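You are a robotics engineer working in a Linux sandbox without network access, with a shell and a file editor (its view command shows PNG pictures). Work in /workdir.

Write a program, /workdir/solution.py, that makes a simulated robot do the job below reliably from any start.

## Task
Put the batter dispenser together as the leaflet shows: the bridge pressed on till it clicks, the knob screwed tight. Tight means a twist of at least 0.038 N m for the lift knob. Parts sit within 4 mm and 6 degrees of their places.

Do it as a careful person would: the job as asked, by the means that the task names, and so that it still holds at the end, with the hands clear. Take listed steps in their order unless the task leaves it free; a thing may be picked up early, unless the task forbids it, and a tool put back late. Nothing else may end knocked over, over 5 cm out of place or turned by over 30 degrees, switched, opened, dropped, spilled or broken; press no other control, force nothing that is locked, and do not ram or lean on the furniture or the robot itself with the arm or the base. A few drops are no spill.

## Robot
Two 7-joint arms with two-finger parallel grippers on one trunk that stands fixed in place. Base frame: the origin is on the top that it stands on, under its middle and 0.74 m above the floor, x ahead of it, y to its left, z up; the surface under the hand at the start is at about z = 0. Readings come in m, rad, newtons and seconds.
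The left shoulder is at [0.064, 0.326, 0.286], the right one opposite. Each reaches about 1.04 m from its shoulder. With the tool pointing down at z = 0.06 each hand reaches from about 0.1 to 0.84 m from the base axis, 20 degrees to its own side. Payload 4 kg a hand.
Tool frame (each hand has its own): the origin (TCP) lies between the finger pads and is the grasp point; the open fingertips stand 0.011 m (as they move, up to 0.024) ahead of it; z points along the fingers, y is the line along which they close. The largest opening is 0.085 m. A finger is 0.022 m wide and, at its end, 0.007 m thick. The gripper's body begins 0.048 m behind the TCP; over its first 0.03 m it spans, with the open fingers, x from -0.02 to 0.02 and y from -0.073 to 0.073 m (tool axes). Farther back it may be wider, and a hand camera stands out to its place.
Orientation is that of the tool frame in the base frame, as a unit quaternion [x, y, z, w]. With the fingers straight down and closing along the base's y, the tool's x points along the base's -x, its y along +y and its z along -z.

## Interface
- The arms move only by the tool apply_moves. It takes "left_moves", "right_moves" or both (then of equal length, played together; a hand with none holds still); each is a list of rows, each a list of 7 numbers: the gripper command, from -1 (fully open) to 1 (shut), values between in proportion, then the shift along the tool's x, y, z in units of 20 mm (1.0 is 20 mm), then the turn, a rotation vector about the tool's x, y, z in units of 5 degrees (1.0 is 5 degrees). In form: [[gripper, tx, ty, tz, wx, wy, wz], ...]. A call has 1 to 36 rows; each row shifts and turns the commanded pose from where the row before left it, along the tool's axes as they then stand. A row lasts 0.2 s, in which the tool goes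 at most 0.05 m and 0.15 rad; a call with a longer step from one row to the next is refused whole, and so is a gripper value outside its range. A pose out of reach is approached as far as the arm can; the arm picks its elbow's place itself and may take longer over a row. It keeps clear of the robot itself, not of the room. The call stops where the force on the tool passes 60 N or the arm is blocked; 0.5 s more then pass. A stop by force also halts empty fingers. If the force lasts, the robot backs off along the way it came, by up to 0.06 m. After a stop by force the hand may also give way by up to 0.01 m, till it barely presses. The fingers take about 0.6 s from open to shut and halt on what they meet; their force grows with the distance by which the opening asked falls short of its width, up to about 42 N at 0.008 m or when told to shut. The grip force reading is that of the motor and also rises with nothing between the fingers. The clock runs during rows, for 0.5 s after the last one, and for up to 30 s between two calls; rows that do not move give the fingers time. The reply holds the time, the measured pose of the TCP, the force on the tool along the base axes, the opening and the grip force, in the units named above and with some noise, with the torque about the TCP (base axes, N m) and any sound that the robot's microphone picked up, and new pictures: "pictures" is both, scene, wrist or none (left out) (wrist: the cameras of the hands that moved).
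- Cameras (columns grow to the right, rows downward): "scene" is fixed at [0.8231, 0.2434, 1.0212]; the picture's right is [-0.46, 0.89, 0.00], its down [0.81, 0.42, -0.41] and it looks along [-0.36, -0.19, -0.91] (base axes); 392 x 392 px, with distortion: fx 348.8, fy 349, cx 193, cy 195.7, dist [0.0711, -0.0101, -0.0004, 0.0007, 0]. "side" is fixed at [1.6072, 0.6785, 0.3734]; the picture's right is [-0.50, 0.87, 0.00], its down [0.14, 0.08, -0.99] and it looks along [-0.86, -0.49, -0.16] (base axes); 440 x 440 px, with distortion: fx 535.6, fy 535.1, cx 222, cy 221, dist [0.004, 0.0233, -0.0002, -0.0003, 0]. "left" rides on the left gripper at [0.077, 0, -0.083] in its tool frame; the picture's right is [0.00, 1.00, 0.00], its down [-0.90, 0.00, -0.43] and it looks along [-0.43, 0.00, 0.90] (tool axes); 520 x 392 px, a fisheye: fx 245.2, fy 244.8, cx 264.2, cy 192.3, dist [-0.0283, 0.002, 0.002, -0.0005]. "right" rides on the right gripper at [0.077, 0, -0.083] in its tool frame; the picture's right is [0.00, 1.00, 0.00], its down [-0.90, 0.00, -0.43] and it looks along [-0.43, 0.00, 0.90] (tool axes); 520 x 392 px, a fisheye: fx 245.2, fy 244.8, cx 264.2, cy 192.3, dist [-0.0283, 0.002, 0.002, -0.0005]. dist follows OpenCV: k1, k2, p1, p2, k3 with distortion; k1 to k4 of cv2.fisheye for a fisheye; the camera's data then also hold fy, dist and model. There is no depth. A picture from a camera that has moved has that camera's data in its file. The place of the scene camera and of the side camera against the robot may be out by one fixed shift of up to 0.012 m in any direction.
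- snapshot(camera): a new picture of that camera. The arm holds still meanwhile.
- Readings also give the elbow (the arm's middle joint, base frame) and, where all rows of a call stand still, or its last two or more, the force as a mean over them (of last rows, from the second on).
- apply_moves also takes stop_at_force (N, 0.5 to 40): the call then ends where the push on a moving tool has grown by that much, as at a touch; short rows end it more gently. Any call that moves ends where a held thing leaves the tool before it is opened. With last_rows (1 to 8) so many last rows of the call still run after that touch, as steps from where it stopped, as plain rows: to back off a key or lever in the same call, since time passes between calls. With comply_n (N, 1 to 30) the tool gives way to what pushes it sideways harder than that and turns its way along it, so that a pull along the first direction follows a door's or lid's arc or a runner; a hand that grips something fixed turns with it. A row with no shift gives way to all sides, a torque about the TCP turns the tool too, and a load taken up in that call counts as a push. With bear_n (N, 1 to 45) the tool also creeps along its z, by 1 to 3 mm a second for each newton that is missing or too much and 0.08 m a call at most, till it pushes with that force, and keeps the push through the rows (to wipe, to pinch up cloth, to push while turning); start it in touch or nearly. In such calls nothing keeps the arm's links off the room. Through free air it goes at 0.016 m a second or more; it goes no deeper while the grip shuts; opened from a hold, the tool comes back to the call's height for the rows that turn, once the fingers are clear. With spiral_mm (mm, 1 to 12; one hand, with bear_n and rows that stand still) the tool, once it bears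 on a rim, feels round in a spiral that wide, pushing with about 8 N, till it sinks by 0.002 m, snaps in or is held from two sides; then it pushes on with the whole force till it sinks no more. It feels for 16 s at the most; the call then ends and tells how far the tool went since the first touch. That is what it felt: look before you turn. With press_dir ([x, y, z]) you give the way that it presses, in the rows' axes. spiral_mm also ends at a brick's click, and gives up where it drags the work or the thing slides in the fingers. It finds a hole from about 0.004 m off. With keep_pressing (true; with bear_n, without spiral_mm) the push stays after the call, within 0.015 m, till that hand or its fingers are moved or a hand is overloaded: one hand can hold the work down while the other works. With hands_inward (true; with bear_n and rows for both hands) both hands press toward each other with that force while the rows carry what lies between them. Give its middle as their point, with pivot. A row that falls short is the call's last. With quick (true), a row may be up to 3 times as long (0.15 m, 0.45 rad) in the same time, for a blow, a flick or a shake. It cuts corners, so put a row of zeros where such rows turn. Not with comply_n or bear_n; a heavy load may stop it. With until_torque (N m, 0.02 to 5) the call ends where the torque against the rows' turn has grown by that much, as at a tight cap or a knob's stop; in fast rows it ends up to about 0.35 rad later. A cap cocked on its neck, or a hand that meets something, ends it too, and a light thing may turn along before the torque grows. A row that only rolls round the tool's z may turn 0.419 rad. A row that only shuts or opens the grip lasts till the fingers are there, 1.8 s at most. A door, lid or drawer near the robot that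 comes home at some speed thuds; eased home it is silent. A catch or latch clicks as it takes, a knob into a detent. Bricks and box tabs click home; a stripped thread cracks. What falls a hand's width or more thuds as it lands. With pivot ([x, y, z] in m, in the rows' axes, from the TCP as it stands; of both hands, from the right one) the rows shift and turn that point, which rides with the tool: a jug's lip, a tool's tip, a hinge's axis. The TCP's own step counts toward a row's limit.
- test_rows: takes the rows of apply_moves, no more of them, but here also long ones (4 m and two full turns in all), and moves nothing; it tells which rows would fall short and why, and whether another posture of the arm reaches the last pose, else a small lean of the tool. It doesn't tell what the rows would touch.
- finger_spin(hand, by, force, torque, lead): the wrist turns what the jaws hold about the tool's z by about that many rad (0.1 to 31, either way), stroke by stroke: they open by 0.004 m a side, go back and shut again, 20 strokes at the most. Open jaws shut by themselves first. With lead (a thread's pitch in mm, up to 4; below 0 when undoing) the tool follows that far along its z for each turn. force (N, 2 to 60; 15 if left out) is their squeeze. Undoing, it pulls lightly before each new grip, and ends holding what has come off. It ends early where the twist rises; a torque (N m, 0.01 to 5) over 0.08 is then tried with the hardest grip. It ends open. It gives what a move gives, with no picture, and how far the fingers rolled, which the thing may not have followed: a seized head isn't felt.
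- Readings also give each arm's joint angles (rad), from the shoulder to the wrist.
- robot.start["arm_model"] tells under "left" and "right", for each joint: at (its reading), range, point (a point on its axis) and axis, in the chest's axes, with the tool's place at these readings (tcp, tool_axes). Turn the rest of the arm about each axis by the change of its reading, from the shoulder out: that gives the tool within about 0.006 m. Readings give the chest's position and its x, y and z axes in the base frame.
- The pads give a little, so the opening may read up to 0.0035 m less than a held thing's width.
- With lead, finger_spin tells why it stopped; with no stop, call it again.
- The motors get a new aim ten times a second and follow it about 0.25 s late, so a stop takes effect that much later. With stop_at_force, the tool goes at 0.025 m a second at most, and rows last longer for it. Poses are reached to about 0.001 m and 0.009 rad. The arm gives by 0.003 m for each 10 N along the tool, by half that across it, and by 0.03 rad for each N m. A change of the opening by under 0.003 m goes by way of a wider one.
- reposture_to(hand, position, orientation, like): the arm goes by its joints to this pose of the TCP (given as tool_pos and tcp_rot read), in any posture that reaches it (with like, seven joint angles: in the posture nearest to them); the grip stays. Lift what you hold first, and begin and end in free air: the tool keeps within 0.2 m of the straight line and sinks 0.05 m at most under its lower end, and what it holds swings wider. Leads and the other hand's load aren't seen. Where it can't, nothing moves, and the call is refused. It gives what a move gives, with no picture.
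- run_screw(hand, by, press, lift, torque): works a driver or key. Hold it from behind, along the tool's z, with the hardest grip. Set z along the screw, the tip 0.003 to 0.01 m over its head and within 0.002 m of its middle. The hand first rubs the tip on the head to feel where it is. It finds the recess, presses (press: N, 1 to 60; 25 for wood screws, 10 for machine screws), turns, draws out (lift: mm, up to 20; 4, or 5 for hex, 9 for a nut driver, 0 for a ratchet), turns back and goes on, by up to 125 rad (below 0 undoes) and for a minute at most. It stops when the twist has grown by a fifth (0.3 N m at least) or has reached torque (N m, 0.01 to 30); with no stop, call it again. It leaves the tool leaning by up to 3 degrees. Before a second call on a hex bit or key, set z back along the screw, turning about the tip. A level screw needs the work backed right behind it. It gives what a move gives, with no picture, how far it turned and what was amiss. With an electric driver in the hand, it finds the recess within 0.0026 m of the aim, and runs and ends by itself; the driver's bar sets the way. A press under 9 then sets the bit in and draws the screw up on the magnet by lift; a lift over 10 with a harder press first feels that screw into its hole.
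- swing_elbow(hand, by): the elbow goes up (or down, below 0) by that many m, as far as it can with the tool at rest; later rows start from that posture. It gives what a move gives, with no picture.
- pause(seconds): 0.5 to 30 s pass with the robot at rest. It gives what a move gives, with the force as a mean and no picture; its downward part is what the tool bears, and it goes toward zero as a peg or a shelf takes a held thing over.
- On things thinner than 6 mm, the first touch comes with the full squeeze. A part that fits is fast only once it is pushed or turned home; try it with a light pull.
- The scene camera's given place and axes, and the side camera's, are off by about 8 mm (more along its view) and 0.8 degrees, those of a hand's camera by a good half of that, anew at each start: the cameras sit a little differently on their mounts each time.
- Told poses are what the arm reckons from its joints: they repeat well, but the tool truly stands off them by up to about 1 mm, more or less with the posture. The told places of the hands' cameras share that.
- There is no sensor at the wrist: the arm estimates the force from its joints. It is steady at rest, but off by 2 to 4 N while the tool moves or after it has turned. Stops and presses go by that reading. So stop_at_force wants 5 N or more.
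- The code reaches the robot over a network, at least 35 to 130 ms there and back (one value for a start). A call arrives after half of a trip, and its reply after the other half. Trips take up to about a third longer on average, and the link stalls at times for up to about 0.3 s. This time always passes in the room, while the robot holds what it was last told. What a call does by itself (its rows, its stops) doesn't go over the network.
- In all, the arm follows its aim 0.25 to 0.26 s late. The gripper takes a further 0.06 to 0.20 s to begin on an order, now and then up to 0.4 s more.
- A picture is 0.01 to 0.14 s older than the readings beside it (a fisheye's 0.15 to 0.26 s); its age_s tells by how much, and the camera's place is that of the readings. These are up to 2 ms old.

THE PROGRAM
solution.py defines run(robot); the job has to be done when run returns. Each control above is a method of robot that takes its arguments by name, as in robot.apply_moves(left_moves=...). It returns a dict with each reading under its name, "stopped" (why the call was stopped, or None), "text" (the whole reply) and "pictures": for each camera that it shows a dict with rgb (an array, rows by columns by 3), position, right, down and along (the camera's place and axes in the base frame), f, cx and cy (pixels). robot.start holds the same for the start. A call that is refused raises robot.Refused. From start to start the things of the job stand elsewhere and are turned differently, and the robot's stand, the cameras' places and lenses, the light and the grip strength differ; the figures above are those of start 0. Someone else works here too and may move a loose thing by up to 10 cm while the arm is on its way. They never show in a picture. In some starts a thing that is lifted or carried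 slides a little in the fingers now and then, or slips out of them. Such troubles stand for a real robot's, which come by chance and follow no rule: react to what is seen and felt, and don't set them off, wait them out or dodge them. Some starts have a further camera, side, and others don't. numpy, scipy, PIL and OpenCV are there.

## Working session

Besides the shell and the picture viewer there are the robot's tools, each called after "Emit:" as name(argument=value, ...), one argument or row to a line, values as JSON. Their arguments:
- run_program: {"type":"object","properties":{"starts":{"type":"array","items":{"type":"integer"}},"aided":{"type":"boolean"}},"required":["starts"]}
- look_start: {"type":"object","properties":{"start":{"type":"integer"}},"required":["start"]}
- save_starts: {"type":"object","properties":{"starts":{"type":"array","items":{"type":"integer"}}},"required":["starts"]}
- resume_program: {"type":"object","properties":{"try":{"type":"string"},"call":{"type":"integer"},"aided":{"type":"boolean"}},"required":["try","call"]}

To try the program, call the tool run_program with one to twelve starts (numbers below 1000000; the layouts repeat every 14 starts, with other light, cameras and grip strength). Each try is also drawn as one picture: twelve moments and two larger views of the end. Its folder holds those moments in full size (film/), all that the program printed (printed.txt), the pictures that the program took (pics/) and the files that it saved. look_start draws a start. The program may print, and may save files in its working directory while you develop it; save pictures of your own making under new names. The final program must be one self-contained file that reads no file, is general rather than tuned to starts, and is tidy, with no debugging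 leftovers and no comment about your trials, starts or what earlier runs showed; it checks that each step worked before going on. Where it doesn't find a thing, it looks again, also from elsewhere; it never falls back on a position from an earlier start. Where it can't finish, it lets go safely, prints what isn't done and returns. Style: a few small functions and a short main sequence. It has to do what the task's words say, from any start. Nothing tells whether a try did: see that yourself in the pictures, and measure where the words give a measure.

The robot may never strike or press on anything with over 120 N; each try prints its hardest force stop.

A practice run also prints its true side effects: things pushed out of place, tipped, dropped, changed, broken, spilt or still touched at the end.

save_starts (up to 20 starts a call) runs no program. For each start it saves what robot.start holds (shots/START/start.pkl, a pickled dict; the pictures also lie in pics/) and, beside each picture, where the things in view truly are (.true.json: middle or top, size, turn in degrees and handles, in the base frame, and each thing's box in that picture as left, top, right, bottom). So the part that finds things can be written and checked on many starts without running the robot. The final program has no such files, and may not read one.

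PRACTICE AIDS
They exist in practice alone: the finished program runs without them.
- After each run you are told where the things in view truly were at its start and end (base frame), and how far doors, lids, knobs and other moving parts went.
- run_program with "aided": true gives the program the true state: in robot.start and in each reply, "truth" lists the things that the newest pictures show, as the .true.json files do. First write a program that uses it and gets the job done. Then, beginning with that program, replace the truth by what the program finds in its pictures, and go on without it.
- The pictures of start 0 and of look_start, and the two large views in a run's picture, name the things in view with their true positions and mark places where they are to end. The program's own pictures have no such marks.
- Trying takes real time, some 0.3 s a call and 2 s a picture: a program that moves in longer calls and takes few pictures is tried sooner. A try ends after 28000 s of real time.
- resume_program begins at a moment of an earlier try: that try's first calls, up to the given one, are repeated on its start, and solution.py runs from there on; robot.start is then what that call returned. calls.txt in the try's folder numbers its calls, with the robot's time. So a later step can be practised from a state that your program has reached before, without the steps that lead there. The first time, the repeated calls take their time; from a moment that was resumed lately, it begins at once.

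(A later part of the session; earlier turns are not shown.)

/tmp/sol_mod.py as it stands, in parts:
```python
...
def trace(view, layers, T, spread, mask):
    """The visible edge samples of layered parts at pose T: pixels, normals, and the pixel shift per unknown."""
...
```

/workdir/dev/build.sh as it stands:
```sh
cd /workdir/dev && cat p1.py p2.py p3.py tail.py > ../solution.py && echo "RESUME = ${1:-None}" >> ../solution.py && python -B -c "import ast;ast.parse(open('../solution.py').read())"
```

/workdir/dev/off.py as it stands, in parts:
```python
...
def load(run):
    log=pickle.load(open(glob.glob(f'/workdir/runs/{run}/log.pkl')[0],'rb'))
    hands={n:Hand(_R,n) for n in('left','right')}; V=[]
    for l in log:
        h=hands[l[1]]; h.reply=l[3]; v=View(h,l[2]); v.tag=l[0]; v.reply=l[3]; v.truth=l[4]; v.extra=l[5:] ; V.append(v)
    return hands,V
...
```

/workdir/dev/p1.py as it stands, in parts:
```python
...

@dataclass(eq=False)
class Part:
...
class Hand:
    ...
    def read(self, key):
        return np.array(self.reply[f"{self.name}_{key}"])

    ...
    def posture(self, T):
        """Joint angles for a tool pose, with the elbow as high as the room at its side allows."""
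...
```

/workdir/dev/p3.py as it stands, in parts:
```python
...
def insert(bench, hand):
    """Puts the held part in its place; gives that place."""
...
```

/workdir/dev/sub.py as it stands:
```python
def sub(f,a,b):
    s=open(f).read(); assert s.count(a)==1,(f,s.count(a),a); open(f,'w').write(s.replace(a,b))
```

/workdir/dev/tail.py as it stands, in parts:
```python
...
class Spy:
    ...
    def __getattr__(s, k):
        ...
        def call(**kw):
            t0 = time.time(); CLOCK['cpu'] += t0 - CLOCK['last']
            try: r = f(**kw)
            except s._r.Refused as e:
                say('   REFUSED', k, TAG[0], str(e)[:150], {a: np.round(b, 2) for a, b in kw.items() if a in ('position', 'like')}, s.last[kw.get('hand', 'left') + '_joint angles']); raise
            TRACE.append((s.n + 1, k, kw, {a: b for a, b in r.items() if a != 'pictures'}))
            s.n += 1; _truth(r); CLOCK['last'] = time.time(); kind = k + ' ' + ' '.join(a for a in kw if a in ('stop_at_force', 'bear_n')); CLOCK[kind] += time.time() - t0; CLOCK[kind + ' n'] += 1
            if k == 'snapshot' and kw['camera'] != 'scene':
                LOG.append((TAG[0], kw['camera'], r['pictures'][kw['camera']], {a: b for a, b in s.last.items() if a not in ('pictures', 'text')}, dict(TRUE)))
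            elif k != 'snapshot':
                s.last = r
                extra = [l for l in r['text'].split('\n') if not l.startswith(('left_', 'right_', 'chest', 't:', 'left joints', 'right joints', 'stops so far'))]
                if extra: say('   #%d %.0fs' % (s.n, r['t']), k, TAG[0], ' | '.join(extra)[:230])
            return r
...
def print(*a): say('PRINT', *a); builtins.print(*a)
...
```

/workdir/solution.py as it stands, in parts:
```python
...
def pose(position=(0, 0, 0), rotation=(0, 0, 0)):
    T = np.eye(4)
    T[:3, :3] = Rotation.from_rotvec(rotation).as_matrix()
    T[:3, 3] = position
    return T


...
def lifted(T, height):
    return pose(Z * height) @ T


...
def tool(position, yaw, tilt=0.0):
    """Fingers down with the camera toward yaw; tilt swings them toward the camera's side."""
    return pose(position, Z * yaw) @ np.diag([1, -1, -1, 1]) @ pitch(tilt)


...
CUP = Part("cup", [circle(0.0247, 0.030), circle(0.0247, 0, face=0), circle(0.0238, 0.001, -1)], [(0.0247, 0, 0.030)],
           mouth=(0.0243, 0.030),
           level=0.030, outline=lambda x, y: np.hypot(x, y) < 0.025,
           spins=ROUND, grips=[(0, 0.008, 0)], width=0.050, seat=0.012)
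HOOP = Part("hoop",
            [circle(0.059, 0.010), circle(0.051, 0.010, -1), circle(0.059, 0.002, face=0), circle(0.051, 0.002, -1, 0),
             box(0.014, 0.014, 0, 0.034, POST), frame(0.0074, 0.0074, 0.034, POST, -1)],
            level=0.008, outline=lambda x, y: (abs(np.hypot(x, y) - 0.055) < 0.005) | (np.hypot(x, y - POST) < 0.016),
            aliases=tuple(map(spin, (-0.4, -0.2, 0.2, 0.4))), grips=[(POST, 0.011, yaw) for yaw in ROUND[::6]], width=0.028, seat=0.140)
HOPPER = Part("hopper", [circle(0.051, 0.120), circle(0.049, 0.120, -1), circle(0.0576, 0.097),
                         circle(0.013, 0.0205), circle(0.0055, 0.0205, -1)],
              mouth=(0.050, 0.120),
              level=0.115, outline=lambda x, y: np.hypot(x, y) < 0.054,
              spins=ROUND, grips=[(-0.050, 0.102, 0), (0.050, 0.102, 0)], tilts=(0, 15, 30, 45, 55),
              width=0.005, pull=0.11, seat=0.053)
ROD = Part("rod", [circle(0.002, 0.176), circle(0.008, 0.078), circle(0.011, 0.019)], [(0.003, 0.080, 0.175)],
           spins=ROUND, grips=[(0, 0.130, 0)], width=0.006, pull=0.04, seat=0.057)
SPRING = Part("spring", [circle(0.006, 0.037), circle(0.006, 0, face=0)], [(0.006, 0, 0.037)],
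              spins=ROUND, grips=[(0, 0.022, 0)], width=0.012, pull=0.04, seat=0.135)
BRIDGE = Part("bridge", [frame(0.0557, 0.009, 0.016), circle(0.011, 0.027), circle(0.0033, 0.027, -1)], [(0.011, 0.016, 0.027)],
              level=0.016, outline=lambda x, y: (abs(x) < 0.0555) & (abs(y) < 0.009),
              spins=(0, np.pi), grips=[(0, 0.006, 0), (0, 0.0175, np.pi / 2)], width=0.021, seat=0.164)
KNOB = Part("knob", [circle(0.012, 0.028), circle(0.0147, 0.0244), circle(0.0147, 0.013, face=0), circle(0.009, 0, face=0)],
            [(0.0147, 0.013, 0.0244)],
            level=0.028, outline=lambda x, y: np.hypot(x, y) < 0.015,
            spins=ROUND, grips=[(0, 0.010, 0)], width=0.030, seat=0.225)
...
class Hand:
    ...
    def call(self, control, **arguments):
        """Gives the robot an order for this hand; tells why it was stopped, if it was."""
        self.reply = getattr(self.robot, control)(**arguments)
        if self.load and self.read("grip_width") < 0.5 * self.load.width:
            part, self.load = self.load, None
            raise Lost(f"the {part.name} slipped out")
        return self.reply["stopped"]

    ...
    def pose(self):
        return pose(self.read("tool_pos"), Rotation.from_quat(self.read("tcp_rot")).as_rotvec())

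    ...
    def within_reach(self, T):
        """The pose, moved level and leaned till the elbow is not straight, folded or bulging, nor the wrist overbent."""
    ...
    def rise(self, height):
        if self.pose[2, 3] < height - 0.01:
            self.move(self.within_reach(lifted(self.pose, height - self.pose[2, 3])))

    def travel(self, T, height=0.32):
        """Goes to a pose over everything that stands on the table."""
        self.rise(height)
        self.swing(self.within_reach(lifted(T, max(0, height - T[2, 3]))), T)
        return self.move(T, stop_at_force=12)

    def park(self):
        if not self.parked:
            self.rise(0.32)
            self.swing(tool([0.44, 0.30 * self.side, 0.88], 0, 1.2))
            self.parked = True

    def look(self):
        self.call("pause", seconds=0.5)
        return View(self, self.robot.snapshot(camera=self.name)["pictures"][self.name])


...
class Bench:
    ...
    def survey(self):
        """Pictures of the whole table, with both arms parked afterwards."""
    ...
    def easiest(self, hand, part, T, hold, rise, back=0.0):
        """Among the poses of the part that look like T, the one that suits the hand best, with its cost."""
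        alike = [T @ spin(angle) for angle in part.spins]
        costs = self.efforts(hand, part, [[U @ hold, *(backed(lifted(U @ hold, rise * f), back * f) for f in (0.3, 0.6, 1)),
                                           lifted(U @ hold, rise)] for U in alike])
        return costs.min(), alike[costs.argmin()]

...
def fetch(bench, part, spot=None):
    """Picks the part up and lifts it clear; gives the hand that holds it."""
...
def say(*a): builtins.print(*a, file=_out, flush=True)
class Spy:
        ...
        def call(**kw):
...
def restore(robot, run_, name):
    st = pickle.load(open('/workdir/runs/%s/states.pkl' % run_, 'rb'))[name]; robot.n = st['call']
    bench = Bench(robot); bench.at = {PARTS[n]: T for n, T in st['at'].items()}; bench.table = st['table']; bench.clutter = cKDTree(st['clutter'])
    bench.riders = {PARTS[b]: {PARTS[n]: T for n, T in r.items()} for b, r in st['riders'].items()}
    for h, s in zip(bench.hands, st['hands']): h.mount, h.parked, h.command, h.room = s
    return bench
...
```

```bash
cat > /workdir/dev/dv <<'EOF'
#!/bin/sh
sed 's/stopped in row \([0-9]*\) (\([a-z]*\) hand): the force on the tool changed by as much as was asked.*/TOUCH \1/' /workdir/runs/$1/dev.txt | grep -v '^$' | grep -v '^ *[~^]*$' | uniq | cut -c1-${2:-200}
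EOF
chmod +x /workdir/dev/dv; /workdir/dev/dv 021_start27
```

```text
calibrate stand #39 v11 0.95 err(-0.8 0.3 0.0 0.4d) tilt 0.0/0
calibrate stand #53 v15 0.91 err(-0.6 -0.7 0.0 0.4d) tilt 0.0/0
stock block #55 v15 0.91 err(-0.5 -0.5 0.0 0.4d) tilt 0.0/0
stock cup #55 v15 0.88 err(0.0 -0.7 0.0) tilt 0.0/0
stock hoop #55 v15 0.85 err(-1.2 1.1 0.0 0.3d) tilt 0.0/0
stock hopper #55 v15 0.83 err(0.6 -0.4 -0.9) tilt 0.0/0
stock bridge #55 v15 0.93 err(-0.1 0.5 0.0 -0.1d) tilt 0.0/0
== cup from call 55
plan cup right cost 1.5 tilt 0
locate cup #61 v16 0.85 err(-0.6 -1.4 0.0) tilt 0.0/0
locate cup #64 v17 0.83 err(-0.9 -1.4 0.0) tilt 0.0/0
gripped cup #69 204s r [0.2962 0.1301 0.0323] F [-0.7  0.1 -0.3] M 0.000 w 0.0499 20.8 true [0.297, 0.13, 0.015] [0.0, 0.03] -70.0 0
   #71 207s apply_moves gripped cup stopped in row 3 (right hand): the held thing left the tool; the commanded pose is now the measured one
PRINT Trying again: the cup slipped out.
Traceback (most recent call last):
  File "solution.py", line 953, in mount
    hand = fetch(bench, part)
  File "solution.py", line 730, in fetch
    hand.move(hand.within_reach(backed(hand.pose, 0.06)))
  File "solution.py", line 303, in move
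    return self.play([inv(a) @ b for a, b in zip(path, path[1:])], **options)
  File "solution.py", line 294, in play
    if self.call("apply_moves", **{f"{self.name}_moves": rows[i:i + 36]}, **options):
  File "solution.py", line 236, in call
    raise Lost(f"the {part.name} slipped out")
<run_path>.Lost: the cup slipped out
During handling of the above exception, another exception occurred:
Traceback (most recent call last):
  File "solution.py", line 1051, in run
    try: resume(SPY[0], *RESUME) if RESUME else _run(SPY[0])
  File "solution.py", line 971, in run
    mount(bench, part)
  File "solution.py", line 1036, in mount
    return _mount(bench, part)
  File "solution.py", line 959, in mount
    recover(bench, part)
  File "solution.py", line 942, in recover
    raise SystemError("dev: stop here")
SystemError: dev: stop here
{'stand': ([0.474, 0.011, 0.089], [0.0, 0.178], 136.0, 0), 'cup': ([0.293, 0.111, 0.015], [0.0, 0.03], -78.0, 0), 'hoop': ([0.693, 0.056, 0.017], [0.0, 0.034], 100.0, 0), 'hopper': ([0.74, -0.109, 0.0
END #100 277s cpu 21
```

```bash
cd /workdir/dev; cat > exp4.py <<'EOF'

def resume(robot, *a):
    bench = restore(robot, '017_start2', 'cup')
    spots = [(.68, .2), (.66, .02), (.44, -.06), (.42, .24), (.30, -.2), (.55, .3), (.34, -.06)]
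    for part, spot in zip((BRIDGE, CUP, HOOP, HOPPER, ROD, SPRING, KNOB), [spots[i] for i in ORDER]):
        try:
            hand = fetch(bench, part)
            goal = bench.easiest(hand, part, pose([*spot, 0]), hand.hold, .08)[1]
            T = hand.within_reach(lifted(goal, HEIGHT) @ hand.hold)
            hand.travel(T, .31 + hand.hold[2, 3]); hand.load = None
            d = inv(hand.pose)[:3, :3] @ np.array([.6, .8, 0]) * SPEED / .02 * .2
            rows = [[1, *(-d), 0, 0, 0]] * 4 + [[1, *d, 0, 0, 0]] * 2 + [[-1, *d, 0, 0, 0]] * 3
            hand.command = -1.; hand.call('apply_moves', **{hand.name + '_moves': [[float(x) for x in r] for r in rows]})
            hand.call('pause', seconds=4); hand.park(); robot.snapshot(camera='scene'); t = dict(TRUE[part.name]); say('DROP', part.name, goal[:2, 3], t)
            for yaw in (-.8, .8):
                TAG[0] = 'dropped ' + part.name
                hand.travel(hand.within_reach(tool([*t['centre'][:2], .2 + .08 * (part is HOPPER)], yaw))); hand.look()
            say('   later', TRUE[part.name]); hand.rise(.32)
        except Exception as e: say('FAIL', part.name, repr(e))
    TAG[0] = 'survey'; bench.survey()
RESUME = (1,)
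EOF
sh build.sh; cat exp4.py >> ../solution.py; echo "ORDER=[0,1,2,3,4,5,6]; HEIGHT=.28; SPEED=.06" >> ../solution.py
```

```text
(no output)
```

Emit:
resume_program(
  try="017_start2",
  call=55,
  aided=true,
)

```text
start 2: the program ran to its end; ended at 647 s after 225 calls; force stops 0; side effects: bd hopper was dropped, not set down; bd bracket was dropped, not set down; picture: runs/022_start2/film.png
truly, at the start (base frame, m): dispenser stand middle [0.213, 0.133, 0.089], turned -159.0 degrees; drip cup middle [0.396, 0.11, 0.015], turned -114.0 degrees; hoop bracket middle [0.44, -0.066, 0.017], turned -65.0 degrees; batter hopper middle [0.829, -0.074, 0.069], turned -153.0 degrees; valve rod middle [0.174, -0.097, 0.096], turned -170.0 degrees; valve spring middle [0.133, -0.105, 0.045], turned -170.0 degrees; guide bridge middle [0.551, 0.132, 0.014], turned 51.0 degrees; lift knob middle [0.091, -0.112, 0.04], turned -170.0 degrees; leaflet middle [0.597, -0.281, 0.133], turned -177.0 degrees; parts block middle [0.133, -0.105, 0.023], turned -170.0 degrees; draining pot middle [0.829, -0.074, 0.052], turned -153.0 degrees
truly, at the end (base frame, m): dispenser stand middle [0.213, 0.133, 0.089], turned -159.0 degrees; drip cup middle [0.545, -0.094, 0.015], turned -96.0 degrees; hoop bracket middle [0.433, -0.066, 0.017], turned -2.0 degrees; batter hopper middle [0.393, 0.14, 0.035], turned 178.0 degrees; valve rod middle [0.376, -0.132, 0.012], turned 130.0 degrees; valve spring middle [0.544, 0.295, 0.019], turned 0.0 degrees; guide bridge middle [0.529, 0.065, 0.014], turned -8.0 degrees; lift knob middle [0.091, -0.112, 0.04], turned -170.0 degrees
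```

```bash
/workdir/dev/dv 022_start2 300 | grep -v '^locate\|^plan\|^gripped'
```

```text
   #75 195s apply_moves gripped bridge heard: thud
DROP bridge [0.68 0.2 ] {'name': 'guide bridge', 'centre': [0.529, 0.065, 0.014], 'size': [0.111, 0.021, 0.027], 'yaw': -8.0, 'tilt': 0, 'foot_top_z': [0.0, 0.027]}
   later {'name': 'guide bridge', 'centre': [0.529, 0.065, 0.014], 'size': [0.111, 0.021, 0.027], 'yaw': -8.0, 'tilt': 0, 'foot_top_z': [0.0, 0.027]}
   #108 265s apply_moves gripped cup heard: thud
DROP cup [0.66 0.02] {'name': 'drip cup', 'centre': [0.545, -0.094, 0.015], 'size': [0.05, 0.05, 0.03], 'yaw': -96.0, 'tilt': 0, 'foot_top_z': [0.0, 0.03]}
   later {'name': 'drip cup', 'centre': [0.545, -0.094, 0.015], 'size': [0.05, 0.05, 0.03], 'yaw': -96.0, 'tilt': 0, 'foot_top_z': [0.0, 0.03]}
   #141 338s apply_moves gripped hoop heard: thud
DROP hoop [ 0.44 -0.06] {'name': 'hoop bracket', 'centre': [0.433, -0.066, 0.017], 'size': [0.118, 0.153, 0.034], 'yaw': -2.0, 'tilt': 0, 'foot_top_z': [0.0, 0.034]}
   later {'name': 'hoop bracket', 'centre': [0.433, -0.066, 0.017], 'size': [0.118, 0.153, 0.034], 'yaw': -2.0, 'tilt': 0, 'foot_top_z': [0.0, 0.034]}
   #174 407s apply_moves gripped hopper heard: thud
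DROP hopper [0.42 0.24] {'name': 'batter hopper', 'centre': [0.393, 0.14, 0.035], 'size': [0.114, 0.114, 0.12], 'yaw': 178.0, 'tilt': 63, 'foot_top_z': [-0.043, 0.113]}
   later {'name': 'batter hopper', 'centre': [0.393, 0.14, 0.035], 'size': [0.114, 0.114, 0.12], 'yaw': 178.0, 'tilt': 63, 'foot_top_z': [-0.043, 0.113]}
   #207 473s apply_moves gripped rod the right upper arm leant on something, up to 52 N | heard: thud | hardest press of base, trunk or arm so far: 52 N
   #208 478s pause gripped rod hardest press of base, trunk or arm so far: 52 N
   #209 481s reposture_to gripped rod hardest press of base, trunk or arm so far: 52 N
DROP rod [ 0.3 -0.2] {'name': 'valve rod', 'centre': [0.376, -0.132, 0.012], 'size': [0.022, 0.022, 0.176], 'yaw': 130.0, 'tilt': 89, 'foot_top_z': [-0.003, 0.026]}
   #211 486s reposture_to dropped rod hardest press of base, trunk or arm so far: 52 N
   #212 491s apply_moves dropped rod hardest press of base, trunk or arm so far: 52 N
   #213 492s pause dropped rod hardest press of base, trunk or arm so far: 52 N
   #215 494s apply_moves dropped rod hardest press of base, trunk or arm so far: 52 N
   #216 499s reposture_to dropped rod hardest press of base, trunk or arm so far: 52 N
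   #217 504s apply_moves dropped rod hardest press of base, trunk or arm so far: 52 N
   #218 506s pause dropped rod hardest press of base, trunk or arm so far: 52 N
   later {'name': 'valve rod', 'centre': [0.376, -0.132, 0.012], 'size': [0.022, 0.022, 0.176], 'yaw': 130.0, 'tilt': 89, 'foot_top_z': [-0.003, 0.026]}
   #220 507s apply_moves dropped rod hardest press of base, trunk or arm so far: 52 N
   #221 511s reposture_to plan spring hardest press of base, trunk or arm so far: 52 N
   #222 512s apply_moves plan spring hardest press of base, trunk or arm so far: 52 N
   #223 518s reposture_to plan spring hardest press of base, trunk or arm so far: 52 N
   #224 524s apply_moves plan spring hardest press of base, trunk or arm so far: 52 N
   #225 525s apply_moves plan spring hardest press of base, trunk or arm so far: 52 N
   #226 526s pause plan spring hardest press of base, trunk or arm so far: 52 N
   #228 528s apply_moves locate block hardest press of base, trunk or arm so far: 52 N
   #229 530s pause locate block hardest press of base, trunk or arm so far: 52 N
   #231 531s apply_moves locate block hardest press of base, trunk or arm so far: 52 N
   #232 534s apply_moves locate block hardest press of base, trunk or arm so far: 52 N
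   #233 534s apply_moves locate block hardest press of base, trunk or arm so far: 52 N
   #234 535s apply_moves locate block hardest press of base, trunk or arm so far: 52 N
   #235 536s apply_moves locate block hardest press of base, trunk or arm so far: 52 N
   #236 538s apply_moves gripped spring hardest press of base, trunk or arm so far: 52 N
   #237 539s apply_moves gripped spring hardest press of base, trunk or arm so far: 52 N
   #238 541s apply_moves gripped spring hardest press of base, trunk or arm so far: 52 N
   #239 546s reposture_to gripped spring hardest press of base, trunk or arm so far: 52 N
   #240 548s apply_moves gripped spring hardest press of base, trunk or arm so far: 52 N
   #241 551s apply_moves gripped spring heard: thud | hardest press of base, trunk or arm so far: 52 N
   #242 555s pause gripped spring hardest press of base, trunk or arm so far: 52 N
   #243 558s reposture_to gripped spring hardest press of base, trunk or arm so far: 52 N
DROP spring [0.55 0.3 ] {'name': 'valve spring', 'centre': [0.544, 0.295, 0.019], 'size': [0.013, 0.013, 0.037], 'yaw': 0.0, 'tilt': 0, 'foot_top_z': [0.0, 0.037]}
   #245 561s reposture_to dropped spring hardest press of base, trunk or arm so far: 52 N
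   #246 566s apply_moves dropped spring hardest press of base, trunk or arm so far: 52 N
   #247 567s pause dropped spring hardest press of base, trunk or arm so far: 52 N
   #249 569s apply_moves dropped spring hardest press of base, trunk or arm so far: 52 N
   #250 574s reposture_to dropped spring hardest press of base, trunk or arm so far: 52 N
   #251 580s apply_moves dropped spring hardest press of base, trunk or arm so far: 52 N
   #252 581s pause dropped spring hardest press of base, trunk or arm so far: 52 N
   later {'name': 'valve spring', 'centre': [0.544, 0.295, 0.019], 'size': [0.013, 0.013, 0.037], 'yaw': 0.0, 'tilt': 0, 'foot_top_z': [0.0, 0.037]}
   #254 582s apply_moves dropped spring hardest press of base, trunk or arm so far: 52 N
FAIL knob KeyError(Part(name='rod', lines=[array([[[ 0.002 ,  0.    ,  0.176 ],
        [ 0.    ,  1.    ,  0.    ],
        [ 1.    ,  0.    ,  0.    ],
        [ 0.    ,  0.    ,  1.    ]],
       [[ 0.0019,  0.0006,  0.176 ],
        [-0.309 ,  0.9511,  0.    ],
        [ 0.9511,  0.309 ,  0.    ],
        [ 0.    ,  0.    ,  1.    ]],
       [[ 0.0016,  0.0012,  0.176 ],
        [-0.5878,  0.809 ,  0.    ],
        [ 0.809 ,  0.5878,  0.    ],
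        [ 0.    ,  0.    ,  1.    ]],
       [[ 0.0012,  0.0016,  0.176 ],
        [-0.809 ,  0.5878,  0.    ],
        [ 0.5878,  0.809 ,  0.    ],
        [ 0.    ,  0.    ,  1.    ]],
       [[ 0.0006,  0.0019,  0.176 ],
        [-0.9511,  0.309 ,  0.    ],
        [ 0.309 ,  0.9511,  0.    ],
        [ 0.    ,  0.    ,  1.    ]],
       [[ 0.    ,  0.002 ,  0.176 ],
        [-1.    ,  0.    ,  0.    ],
        [ 0.    ,  1.    ,  0.    ],
        [ 0.    ,  0.    ,  1.    ]],
       [[-0.0006,  0.0019,  0.176 ],
        [-0.9511, -0.309 ,  0.    ],
        [-0.309 ,  0.9511,  0.    ],
        [ 0.    ,  0.    ,  1.    ]],
       [[-0.0012,  0.0016,  0.176 ],
        [-0.809 , -0.5878,  0.    ],
        [-0.5878,  0.809 ,  0.    ],
        [ 0.    ,  0.    ,  1.    ]],
       [[-0.0016,  0.0012,  0.176 ],
        [-0.5878, -0.809 ,  0.    ],
        [-0.809 ,  0.5878,  0.    ],
        [ 0.    ,  0.    ,  1.    ]],
       [[-0.0019,  0.0006,  0.176 ],
        [-0.309 , -0.9511,  0.    ],
        [-0.9511,  0.309 ,  0.    ],
        [ 0.    ,  0.    ,  1.    ]],
       [[-0.002 ,  0.    ,  0.176 ],
        [-0.    , -1.    ,  0.    ],
        [-1.    ,  0.    ,  0.    ],
        [ 0.    ,  0.    ,  1.    ]],
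       [[-0.0019, -0.0006,  0.176 ],
        [ 0.309 , -0.9511,  0.    ],
        [-0.9511, -0.309 ,  0.    ],
        [ 0.    ,  0.    ,  1.    ]],
       [[-0.0016, -0.0012,  0.176 ],
        [ 0.5878, -0.809 ,  0.    ],
        [-0.809 , -0.5878,  0.    ],
        [ 0.    ,  0.    ,  1.    ]],
       [[-0.0012, -0.0016,  0.176 ],
        [ 0.809 , -0.5878,  0.    ],
        [-0.5878, -0.809 ,  0.    ],
        [ 0.    ,  0.    ,  1.    ]],
       [[-0.0006, -0.0019,  0.176 ],
        [ 0.9511, -0.309 ,  0.    ],
        [-0.309 , -0.9511,  0.    ],
        [ 0.    ,  0.    ,  1.    ]],
       [[-0.    , -0.002 ,  0.176 ],
        [ 1.    , -0.    ,  0.    ],
        [-0.    , -1.    ,  0.    ],
        [ 0.    ,  0.    ,  1.    ]],
       [[ 0.0006, -0.0019,  0.176 ],
        [ 0.9511,  0.309 , -0.    ],
        [ 0.309 , -0.9511,  0.    ],
        [ 0.    ,  0.    ,  1.    ]],
       [[ 0.0012, -0.0016,  0.176 ],
        [ 0.809 ,  0.5878, -0.    ],
        [ 0.5878, -0.809 ,  0.    ],
        [ 0.    ,  0.    ,  1.    ]],
       [[ 0.0016, -0.0012,  0.176 ],
        [ 0.5878,  0.809 , -0.    ],
        [ 0.809 , -0.5878,  0.    ],
        [ 0.    ,  0.    ,  1.    ]],
       [[ 0.0019, -0.0006,  0.176 ],
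        [ 0.309 ,  0.9511, -0.    ],
        [ 0.9511, -0.309 ,  0.    ],
        [ 0.    ,  0.    ,  1.    ]]]), array([[[ 0.008 ,  0.    ,  0.078 ],
        [ 0.    ,  1.    ,  0.    ],
        [ 1.    ,  0.    ,  0.    ],
        [ 0.    ,  0.    ,  1.    ]],
       [[ 0.0076,  0.0025,  0.078 ],
        [-0.309 ,  0.9511,  0.    ],
        [ 0.9511,  0.309 ,  0.    ],
        [ 0.    ,  0.    ,  1.    ]],
       [[ 0.0065,  0.0047,  0.078 ],
        [-0.5878,  0.809 ,  0.    ],
        [ 0.809 ,  0.5878,  0.    ],
        [ 0.    ,  0.    ,  1.    ]],
       [[ 0.0047,  0.0065,  0.078 ],
        [-0.809 ,  0.5878,  0.    ],
        [ 0.5878,  0.809 ,  0.    ],
        [ 0.    ,  0.    ,  1.    ]],
       [[ 0.0025,  0.0076,  0.078 ],
        [-0.9511,  0.309 ,  0.    ],
        [ 0.309 ,  0.9511,  0.    ],
        [ 0.    ,  0.    ,  1.    ]],
       [[ 0.    ,  0.008 ,  0.078 ],
        [-1.    ,  0.    ,  0.    ],
        [ 0.    ,  1.    ,  0.    ],
        [ 0.    ,  0.    ,  1.    ]],
       [[-0.0025,  0.0076,  0.078 ],
        [-0.9511, -0.309 ,  0.    ],
        [-0.309 ,  0.9511,  0.    ],
        [ 0.    ,  0.    ,  1.    ]],
       [[-0.0047,  0.0065,  0.078 ],
        [-0.809 , -0.5878,  0.    ],
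        [-0.5878,  0.809 ,  0.    ],
        [ 0.    ,  0.    ,  1.    ]],
       [[-0.0065,  0.0047,  0.078 ],
        [-0.5878, -0.809 ,  0.    ],
        [-0.809 ,  0.5878,  0.    ],
        [ 0.    ,  0.    ,  1.    ]],
       [[-0.0076,  0.0025,  0.078 ],
        [-0.309 , -0.9511,  0.    ],
        [-0.9511,  0.309 ,  0.    ],
        [ 0.    ,  0.    ,  1.    ]],
       [[-0.008 ,  0.    ,  0.078 ],
        [-0.    , -1.    ,  0.    ],
        [-1.    ,  0.    ,  0.    ],
        [ 0.    ,  0.    ,  1.    ]],
       [[-0.0076, -0.0025,  0.078 ],
        [ 0.309 , -0.9511,  0.    ],
        [-0.9511, -0.309 ,  0.    ],
        [ 0.    ,  0.    ,  1.    ]],
       [[-0.0065, -0.0047,  0.078 ],
        [ 0.5878, -0.809 ,  0.    ],
        [-0.809 , -0.5878,  0.    ],
        [ 0.    ,  0.    ,  1.    ]],
       [[-0.0047, -0.0065,  0.078 ],
        [ 0.809 , -0.5878,  0.    ],
        [-0.5878, -0.809 ,  0.    ],
        [ 0.    ,  0.    ,  1.    ]],
       [[-0.0025, -0.0076,  0.078 ],
        [ 0.9511, -0.309 ,  0.    ],
        [-0.309 , -0.9511,  0.    ],
        [ 0.    ,  0.    ,  1.    ]],
       [[-0.    , -0.008 ,  0.078 ],
        [ 1.    , -0.    ,  0.    ],
        [-0.    , -1.    ,  0.    ],
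        [ 0.    ,  0.    ,  1.    ]],
       [[ 0.0025, -0.0076,  0.078 ],
        [ 0.9511,  0.309 , -0.    ],
        [ 0.309 , -0.9511,  0.    ],
        [ 0.    ,  0.    ,  1.    ]],
       [[ 0.0047, -0.0065,  0.078 ],
        [ 0.809 ,  0.5878, -0.    ],
        [ 0.5878, -0.809 ,  0.    ],
        [ 0.    ,  0.    ,  1.    ]],
       [[ 0.0065, -0.0047,  0.078 ],
        [ 0.5878,  0.809 , -0.    ],
        [ 0.809 , -0.5878,  0.    ],
        [ 0.    ,  0.    ,  1.    ]],
       [[ 0.0076, -0.0025,  0.078 ],
        [ 0.309 ,  0.9511, -0.    ],
        [ 0.9511, -0.309 ,  0.    ],
        [ 0.    ,  0.    ,  1.    ]]]), array([[[ 0.011 ,  0.    ,  0.019 ],
        [ 0.    ,  1.    ,  0.    ],
        [ 1.    ,  0.    ,  0.    ],
        [ 0.    ,  0.    ,  1.    ]],
       [[ 0.0105,  0.0034,  0.019 ],
        [-0.309 ,  0.9511,  0.    ],
        [ 0.9511,  0.309 ,  0.    ],
        [ 0.    ,  0.    ,  1.    ]],
       [[ 0.0089,  0.0065,  0.019 ],
        [-0.5878,  0.809 ,  0.    ],
        [ 0.809 ,  0.5878,  0.    ],
        [ 0.    ,  0.    ,  1.    ]],
       [[ 0.0065,  0.0089,  0.019 ],
        [-0.809 ,  0.5878,  0.    ],
        [ 0.5878,  0.809 ,  0.    ],
        [ 0.    ,  0.    ,  1.    ]],
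       [[ 0.0034,  0.0105,  0.019 ],
        [-0.9511,  0.309 ,  0.    ],
        [ 0.309 ,  0.9511,  0.    ],
        [ 0.    ,  0.    ,  1.    ]],
       [[ 0.    ,  0.011 ,  0.019 ],
        [-1.    ,  0.    ,  0.    ],
        [ 0.    ,  1.    ,  0.    ],
        [ 0.    ,  0.    ,  1.    ]],
       [[-0.0034,  0.0105,  0.019 ],
        [-0.9511, -0.309 ,  0.    ],
        [-0.309 ,  0.9511,  0.    ],
        [ 0.    ,  0.    ,  1.    ]],
       [[-0.0065,  0.0089,  0.019 ],
        [-0.809 , -0.5878,  0.    ],
        [-0.5878,  0.809 ,  0.    ],
        [ 0.    ,  0.    ,  1.    ]],
       [[-0.0089,  0.0065,  0.019 ],
        [-0.5878, -0.809 ,  0.    ],
        [-0.809 ,  0.5878,  0.    ],
        [ 0.    ,  0.    ,  1.    ]],
       [[-0.0105,  0.0034,  0.019 ],
        [-0.309 , -0.9511,  0.    ],
        [-0.9511,  0.309 ,  0.    ],
        [ 0.    ,  0.    ,  1.    ]],
       [[-0.011 ,  0.    ,  0.019 ],
        [-0.    , -1.    ,  0.    ],
        [-1.    ,  0.    ,  0.    ],
        [ 0.    ,  0.    ,  1.    ]],
       [[-0.0105, -0.0034,  0.019 ],
        [ 0.309 , -0.9511,  0.    ],
        [-0.9511, -0.309 ,  0.    ],
        [ 0.    ,  0.    ,  1.    ]],
       [[-0.0089, -0.0065,  0.019 ],
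        [ 0.5878, -0.809 ,  0.    ],
        [-0.809 , -0.5878,  0.    ],
        [ 0.    ,  0.    ,  1.    ]],
       [[-0.0065, -0.0089,  0.019 ],
        [ 0.809 , -0.5878,  0.    ],
        [-0.5878, -0.809 ,  0.    ],
        [ 0.    ,  0.    ,  1.    ]],
       [[-0.0034, -0.0105,  0.019 ],
        [ 0.9511, -0.309 ,  0.    ],
        [-0.309 , -0.9511,  0.    ],
        [ 0.    ,  0.    ,  1.    ]],
       [[-0.    , -0.011 ,  0.019 ],
        [ 1.    , -0.    ,  0.    ],
        [-0.    , -1.    ,  0.    ],
        [ 0.    ,  0.    ,  1.    ]],
       [[ 0.0034, -0.0105,  0.019 ],
        [ 0.9511,  0.309 , -0.    ],
        [ 0.309 , -0.9511,  0.    ],
        [ 0.    ,  0.    ,  1.    ]],
       [[ 0.0065, -0.0089,  0.019 ],
        [ 0.809 ,  0.5878, -0.    ],
        [ 0.5878, -0.809 ,  0.    ],
        [ 0.    ,  0.    ,  1.    ]],
       [[ 0.0089, -0.0065,  0.019 ],
        [ 0.5878,  0.809 , -0.    ],
        [ 0.809 , -0.5878,  0.    ],
        [ 0.    ,  0.    ,  1.    ]],
       [[ 0.0105, -0.0034,  0.019 ],
        [ 0.309 ,  0.9511, -0.    ],
        [ 0.9511, -0.309 ,  0.    ],
        [ 0.    ,  0.    ,  1.    ]]])], tubes=[(0.003, 0.08, 0.175)], mouth=(0.0, -1.0), level=0.0, outline=None, aliases=(), spins=array([0.    , 0.2618, 0.5236, 0.7854, 1.0472, 1.309 , 1.5708, 1.8326, 2.0944, 2.3562, 2.618 , 2.8798, 3.1416, 3.4034, 3.6652, 3.927 , 4.1888, 4.4506, 4.7124, 4.9742,
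       5.236 , 5.4978, 5.7596, 6.0214]), grips=[(0, 0.13, 0)], tilts=(0, 15, 30, 45), width=0.006, pull=0.04, seat=0.057))
   #255 588s reposture_to survey hardest press of base, trunk or arm so far: 52 N
   #256 589s pause survey hardest press of base, trunk or arm so far: 52 N
   #258 595s reposture_to survey hardest press of base, trunk or arm so far: 52 N
   #259 596s pause survey hardest press of base, trunk or arm so far: 52 N
   #261 600s reposture_to survey hardest press of base, trunk or arm so far: 52 N
   #262 601s pause survey hardest press of base, trunk or arm so far: 52 N
   #264 607s reposture_to survey hardest press of base, trunk or arm so far: 52 N
   #265 608s pause survey hardest press of base, trunk or arm so far: 52 N
   #267 613s reposture_to survey hardest press of base, trunk or arm so far: 52 N
   #268 621s reposture_to survey hardest press of base, trunk or arm so far: 52 N
   #269 622s pause survey hardest press of base, trunk or arm so far: 52 N
   #271 629s reposture_to survey hardest press of base, trunk or arm so far: 52 N
   #272 630s pause survey hardest press of base, trunk or arm so far: 52 N
   #274 633s reposture_to survey hardest press of base, trunk or arm so far: 52 N
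   #275 634s pause survey hardest press of base, trunk or arm so far: 52 N
   #277 640s reposture_to survey hardest press of base, trunk or arm so far: 52 N
   #278 641s pause survey hardest press of base, trunk or arm so far: 52 N
   #280 647s reposture_to survey hardest press of base, trunk or arm so far: 52 N
END #280 647s cpu 92
```

```bash
cd /workdir/dev; cat > /tmp/e11.py <<'EOF'
import sys; sys.path.insert(0,'/workdir/dev'); sys.dont_write_bytecode=True
from sub import sub
sub('tail.py',"'stops so far'))]","'stops so far', 'hardest press'))]")
sub('p1.py',"@dataclass(eq=False)","@dataclass(eq=False, repr=False)")
EOF
python /tmp/e11.py; cat > t13.py <<'EOF'
from off import *
run=sys.argv[1]; tr=pickle.load(open(f'/workdir/runs/{run}/trace.pkl','rb'))
for n,k,kw,r in tr:
    if k=='snapshot': continue
    side=kw.get('hand') or ('left' if 'left_moves' in kw else 'right'); h=Hand(_R,side); h.reply=r
    if len(sys.argv)>2 and not int(sys.argv[2])<=n<=int(sys.argv[3]): continue
    if len(sys.argv)==2 and abs(h.read('elbow')[1])<.355: continue
    print(n,k[:9],side[0],h.read('tool_pos').round(2),'q',h.read('joint angles').round(2),'model',h.posture(h.pose).round(2),'elbow',h.read('elbow').round(3))
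EOF
python t13.py 022_start2 200 210; echo; python t13.py 022_start2 | head -20; echo; python t13.py 021_start27 | head
```

```text
Traceback (most recent call last):
  File "/workdir/dev/t13.py", line 5, in <module>
    side=kw.get('hand') or ('left' if 'left_moves' in kw else 'right'); h=Hand(_R,side); h.reply=r
                                                                               ^^
NameError: name '_R' is not defined
Traceback (most recent call last):
  File "/workdir/dev/t13.py", line 5, in <module>
    side=kw.get('hand') or ('left' if 'left_moves' in kw else 'right'); h=Hand(_R,side); h.reply=r
                                                                               ^^
NameError: name '_R' is not defined
Traceback (most recent call last):
  File "/workdir/dev/t13.py", line 5, in <module>
    side=kw.get('hand') or ('left' if 'left_moves' in kw else 'right'); h=Hand(_R,side); h.reply=r
                                                                               ^^
NameError: name '_R' is not defined
```

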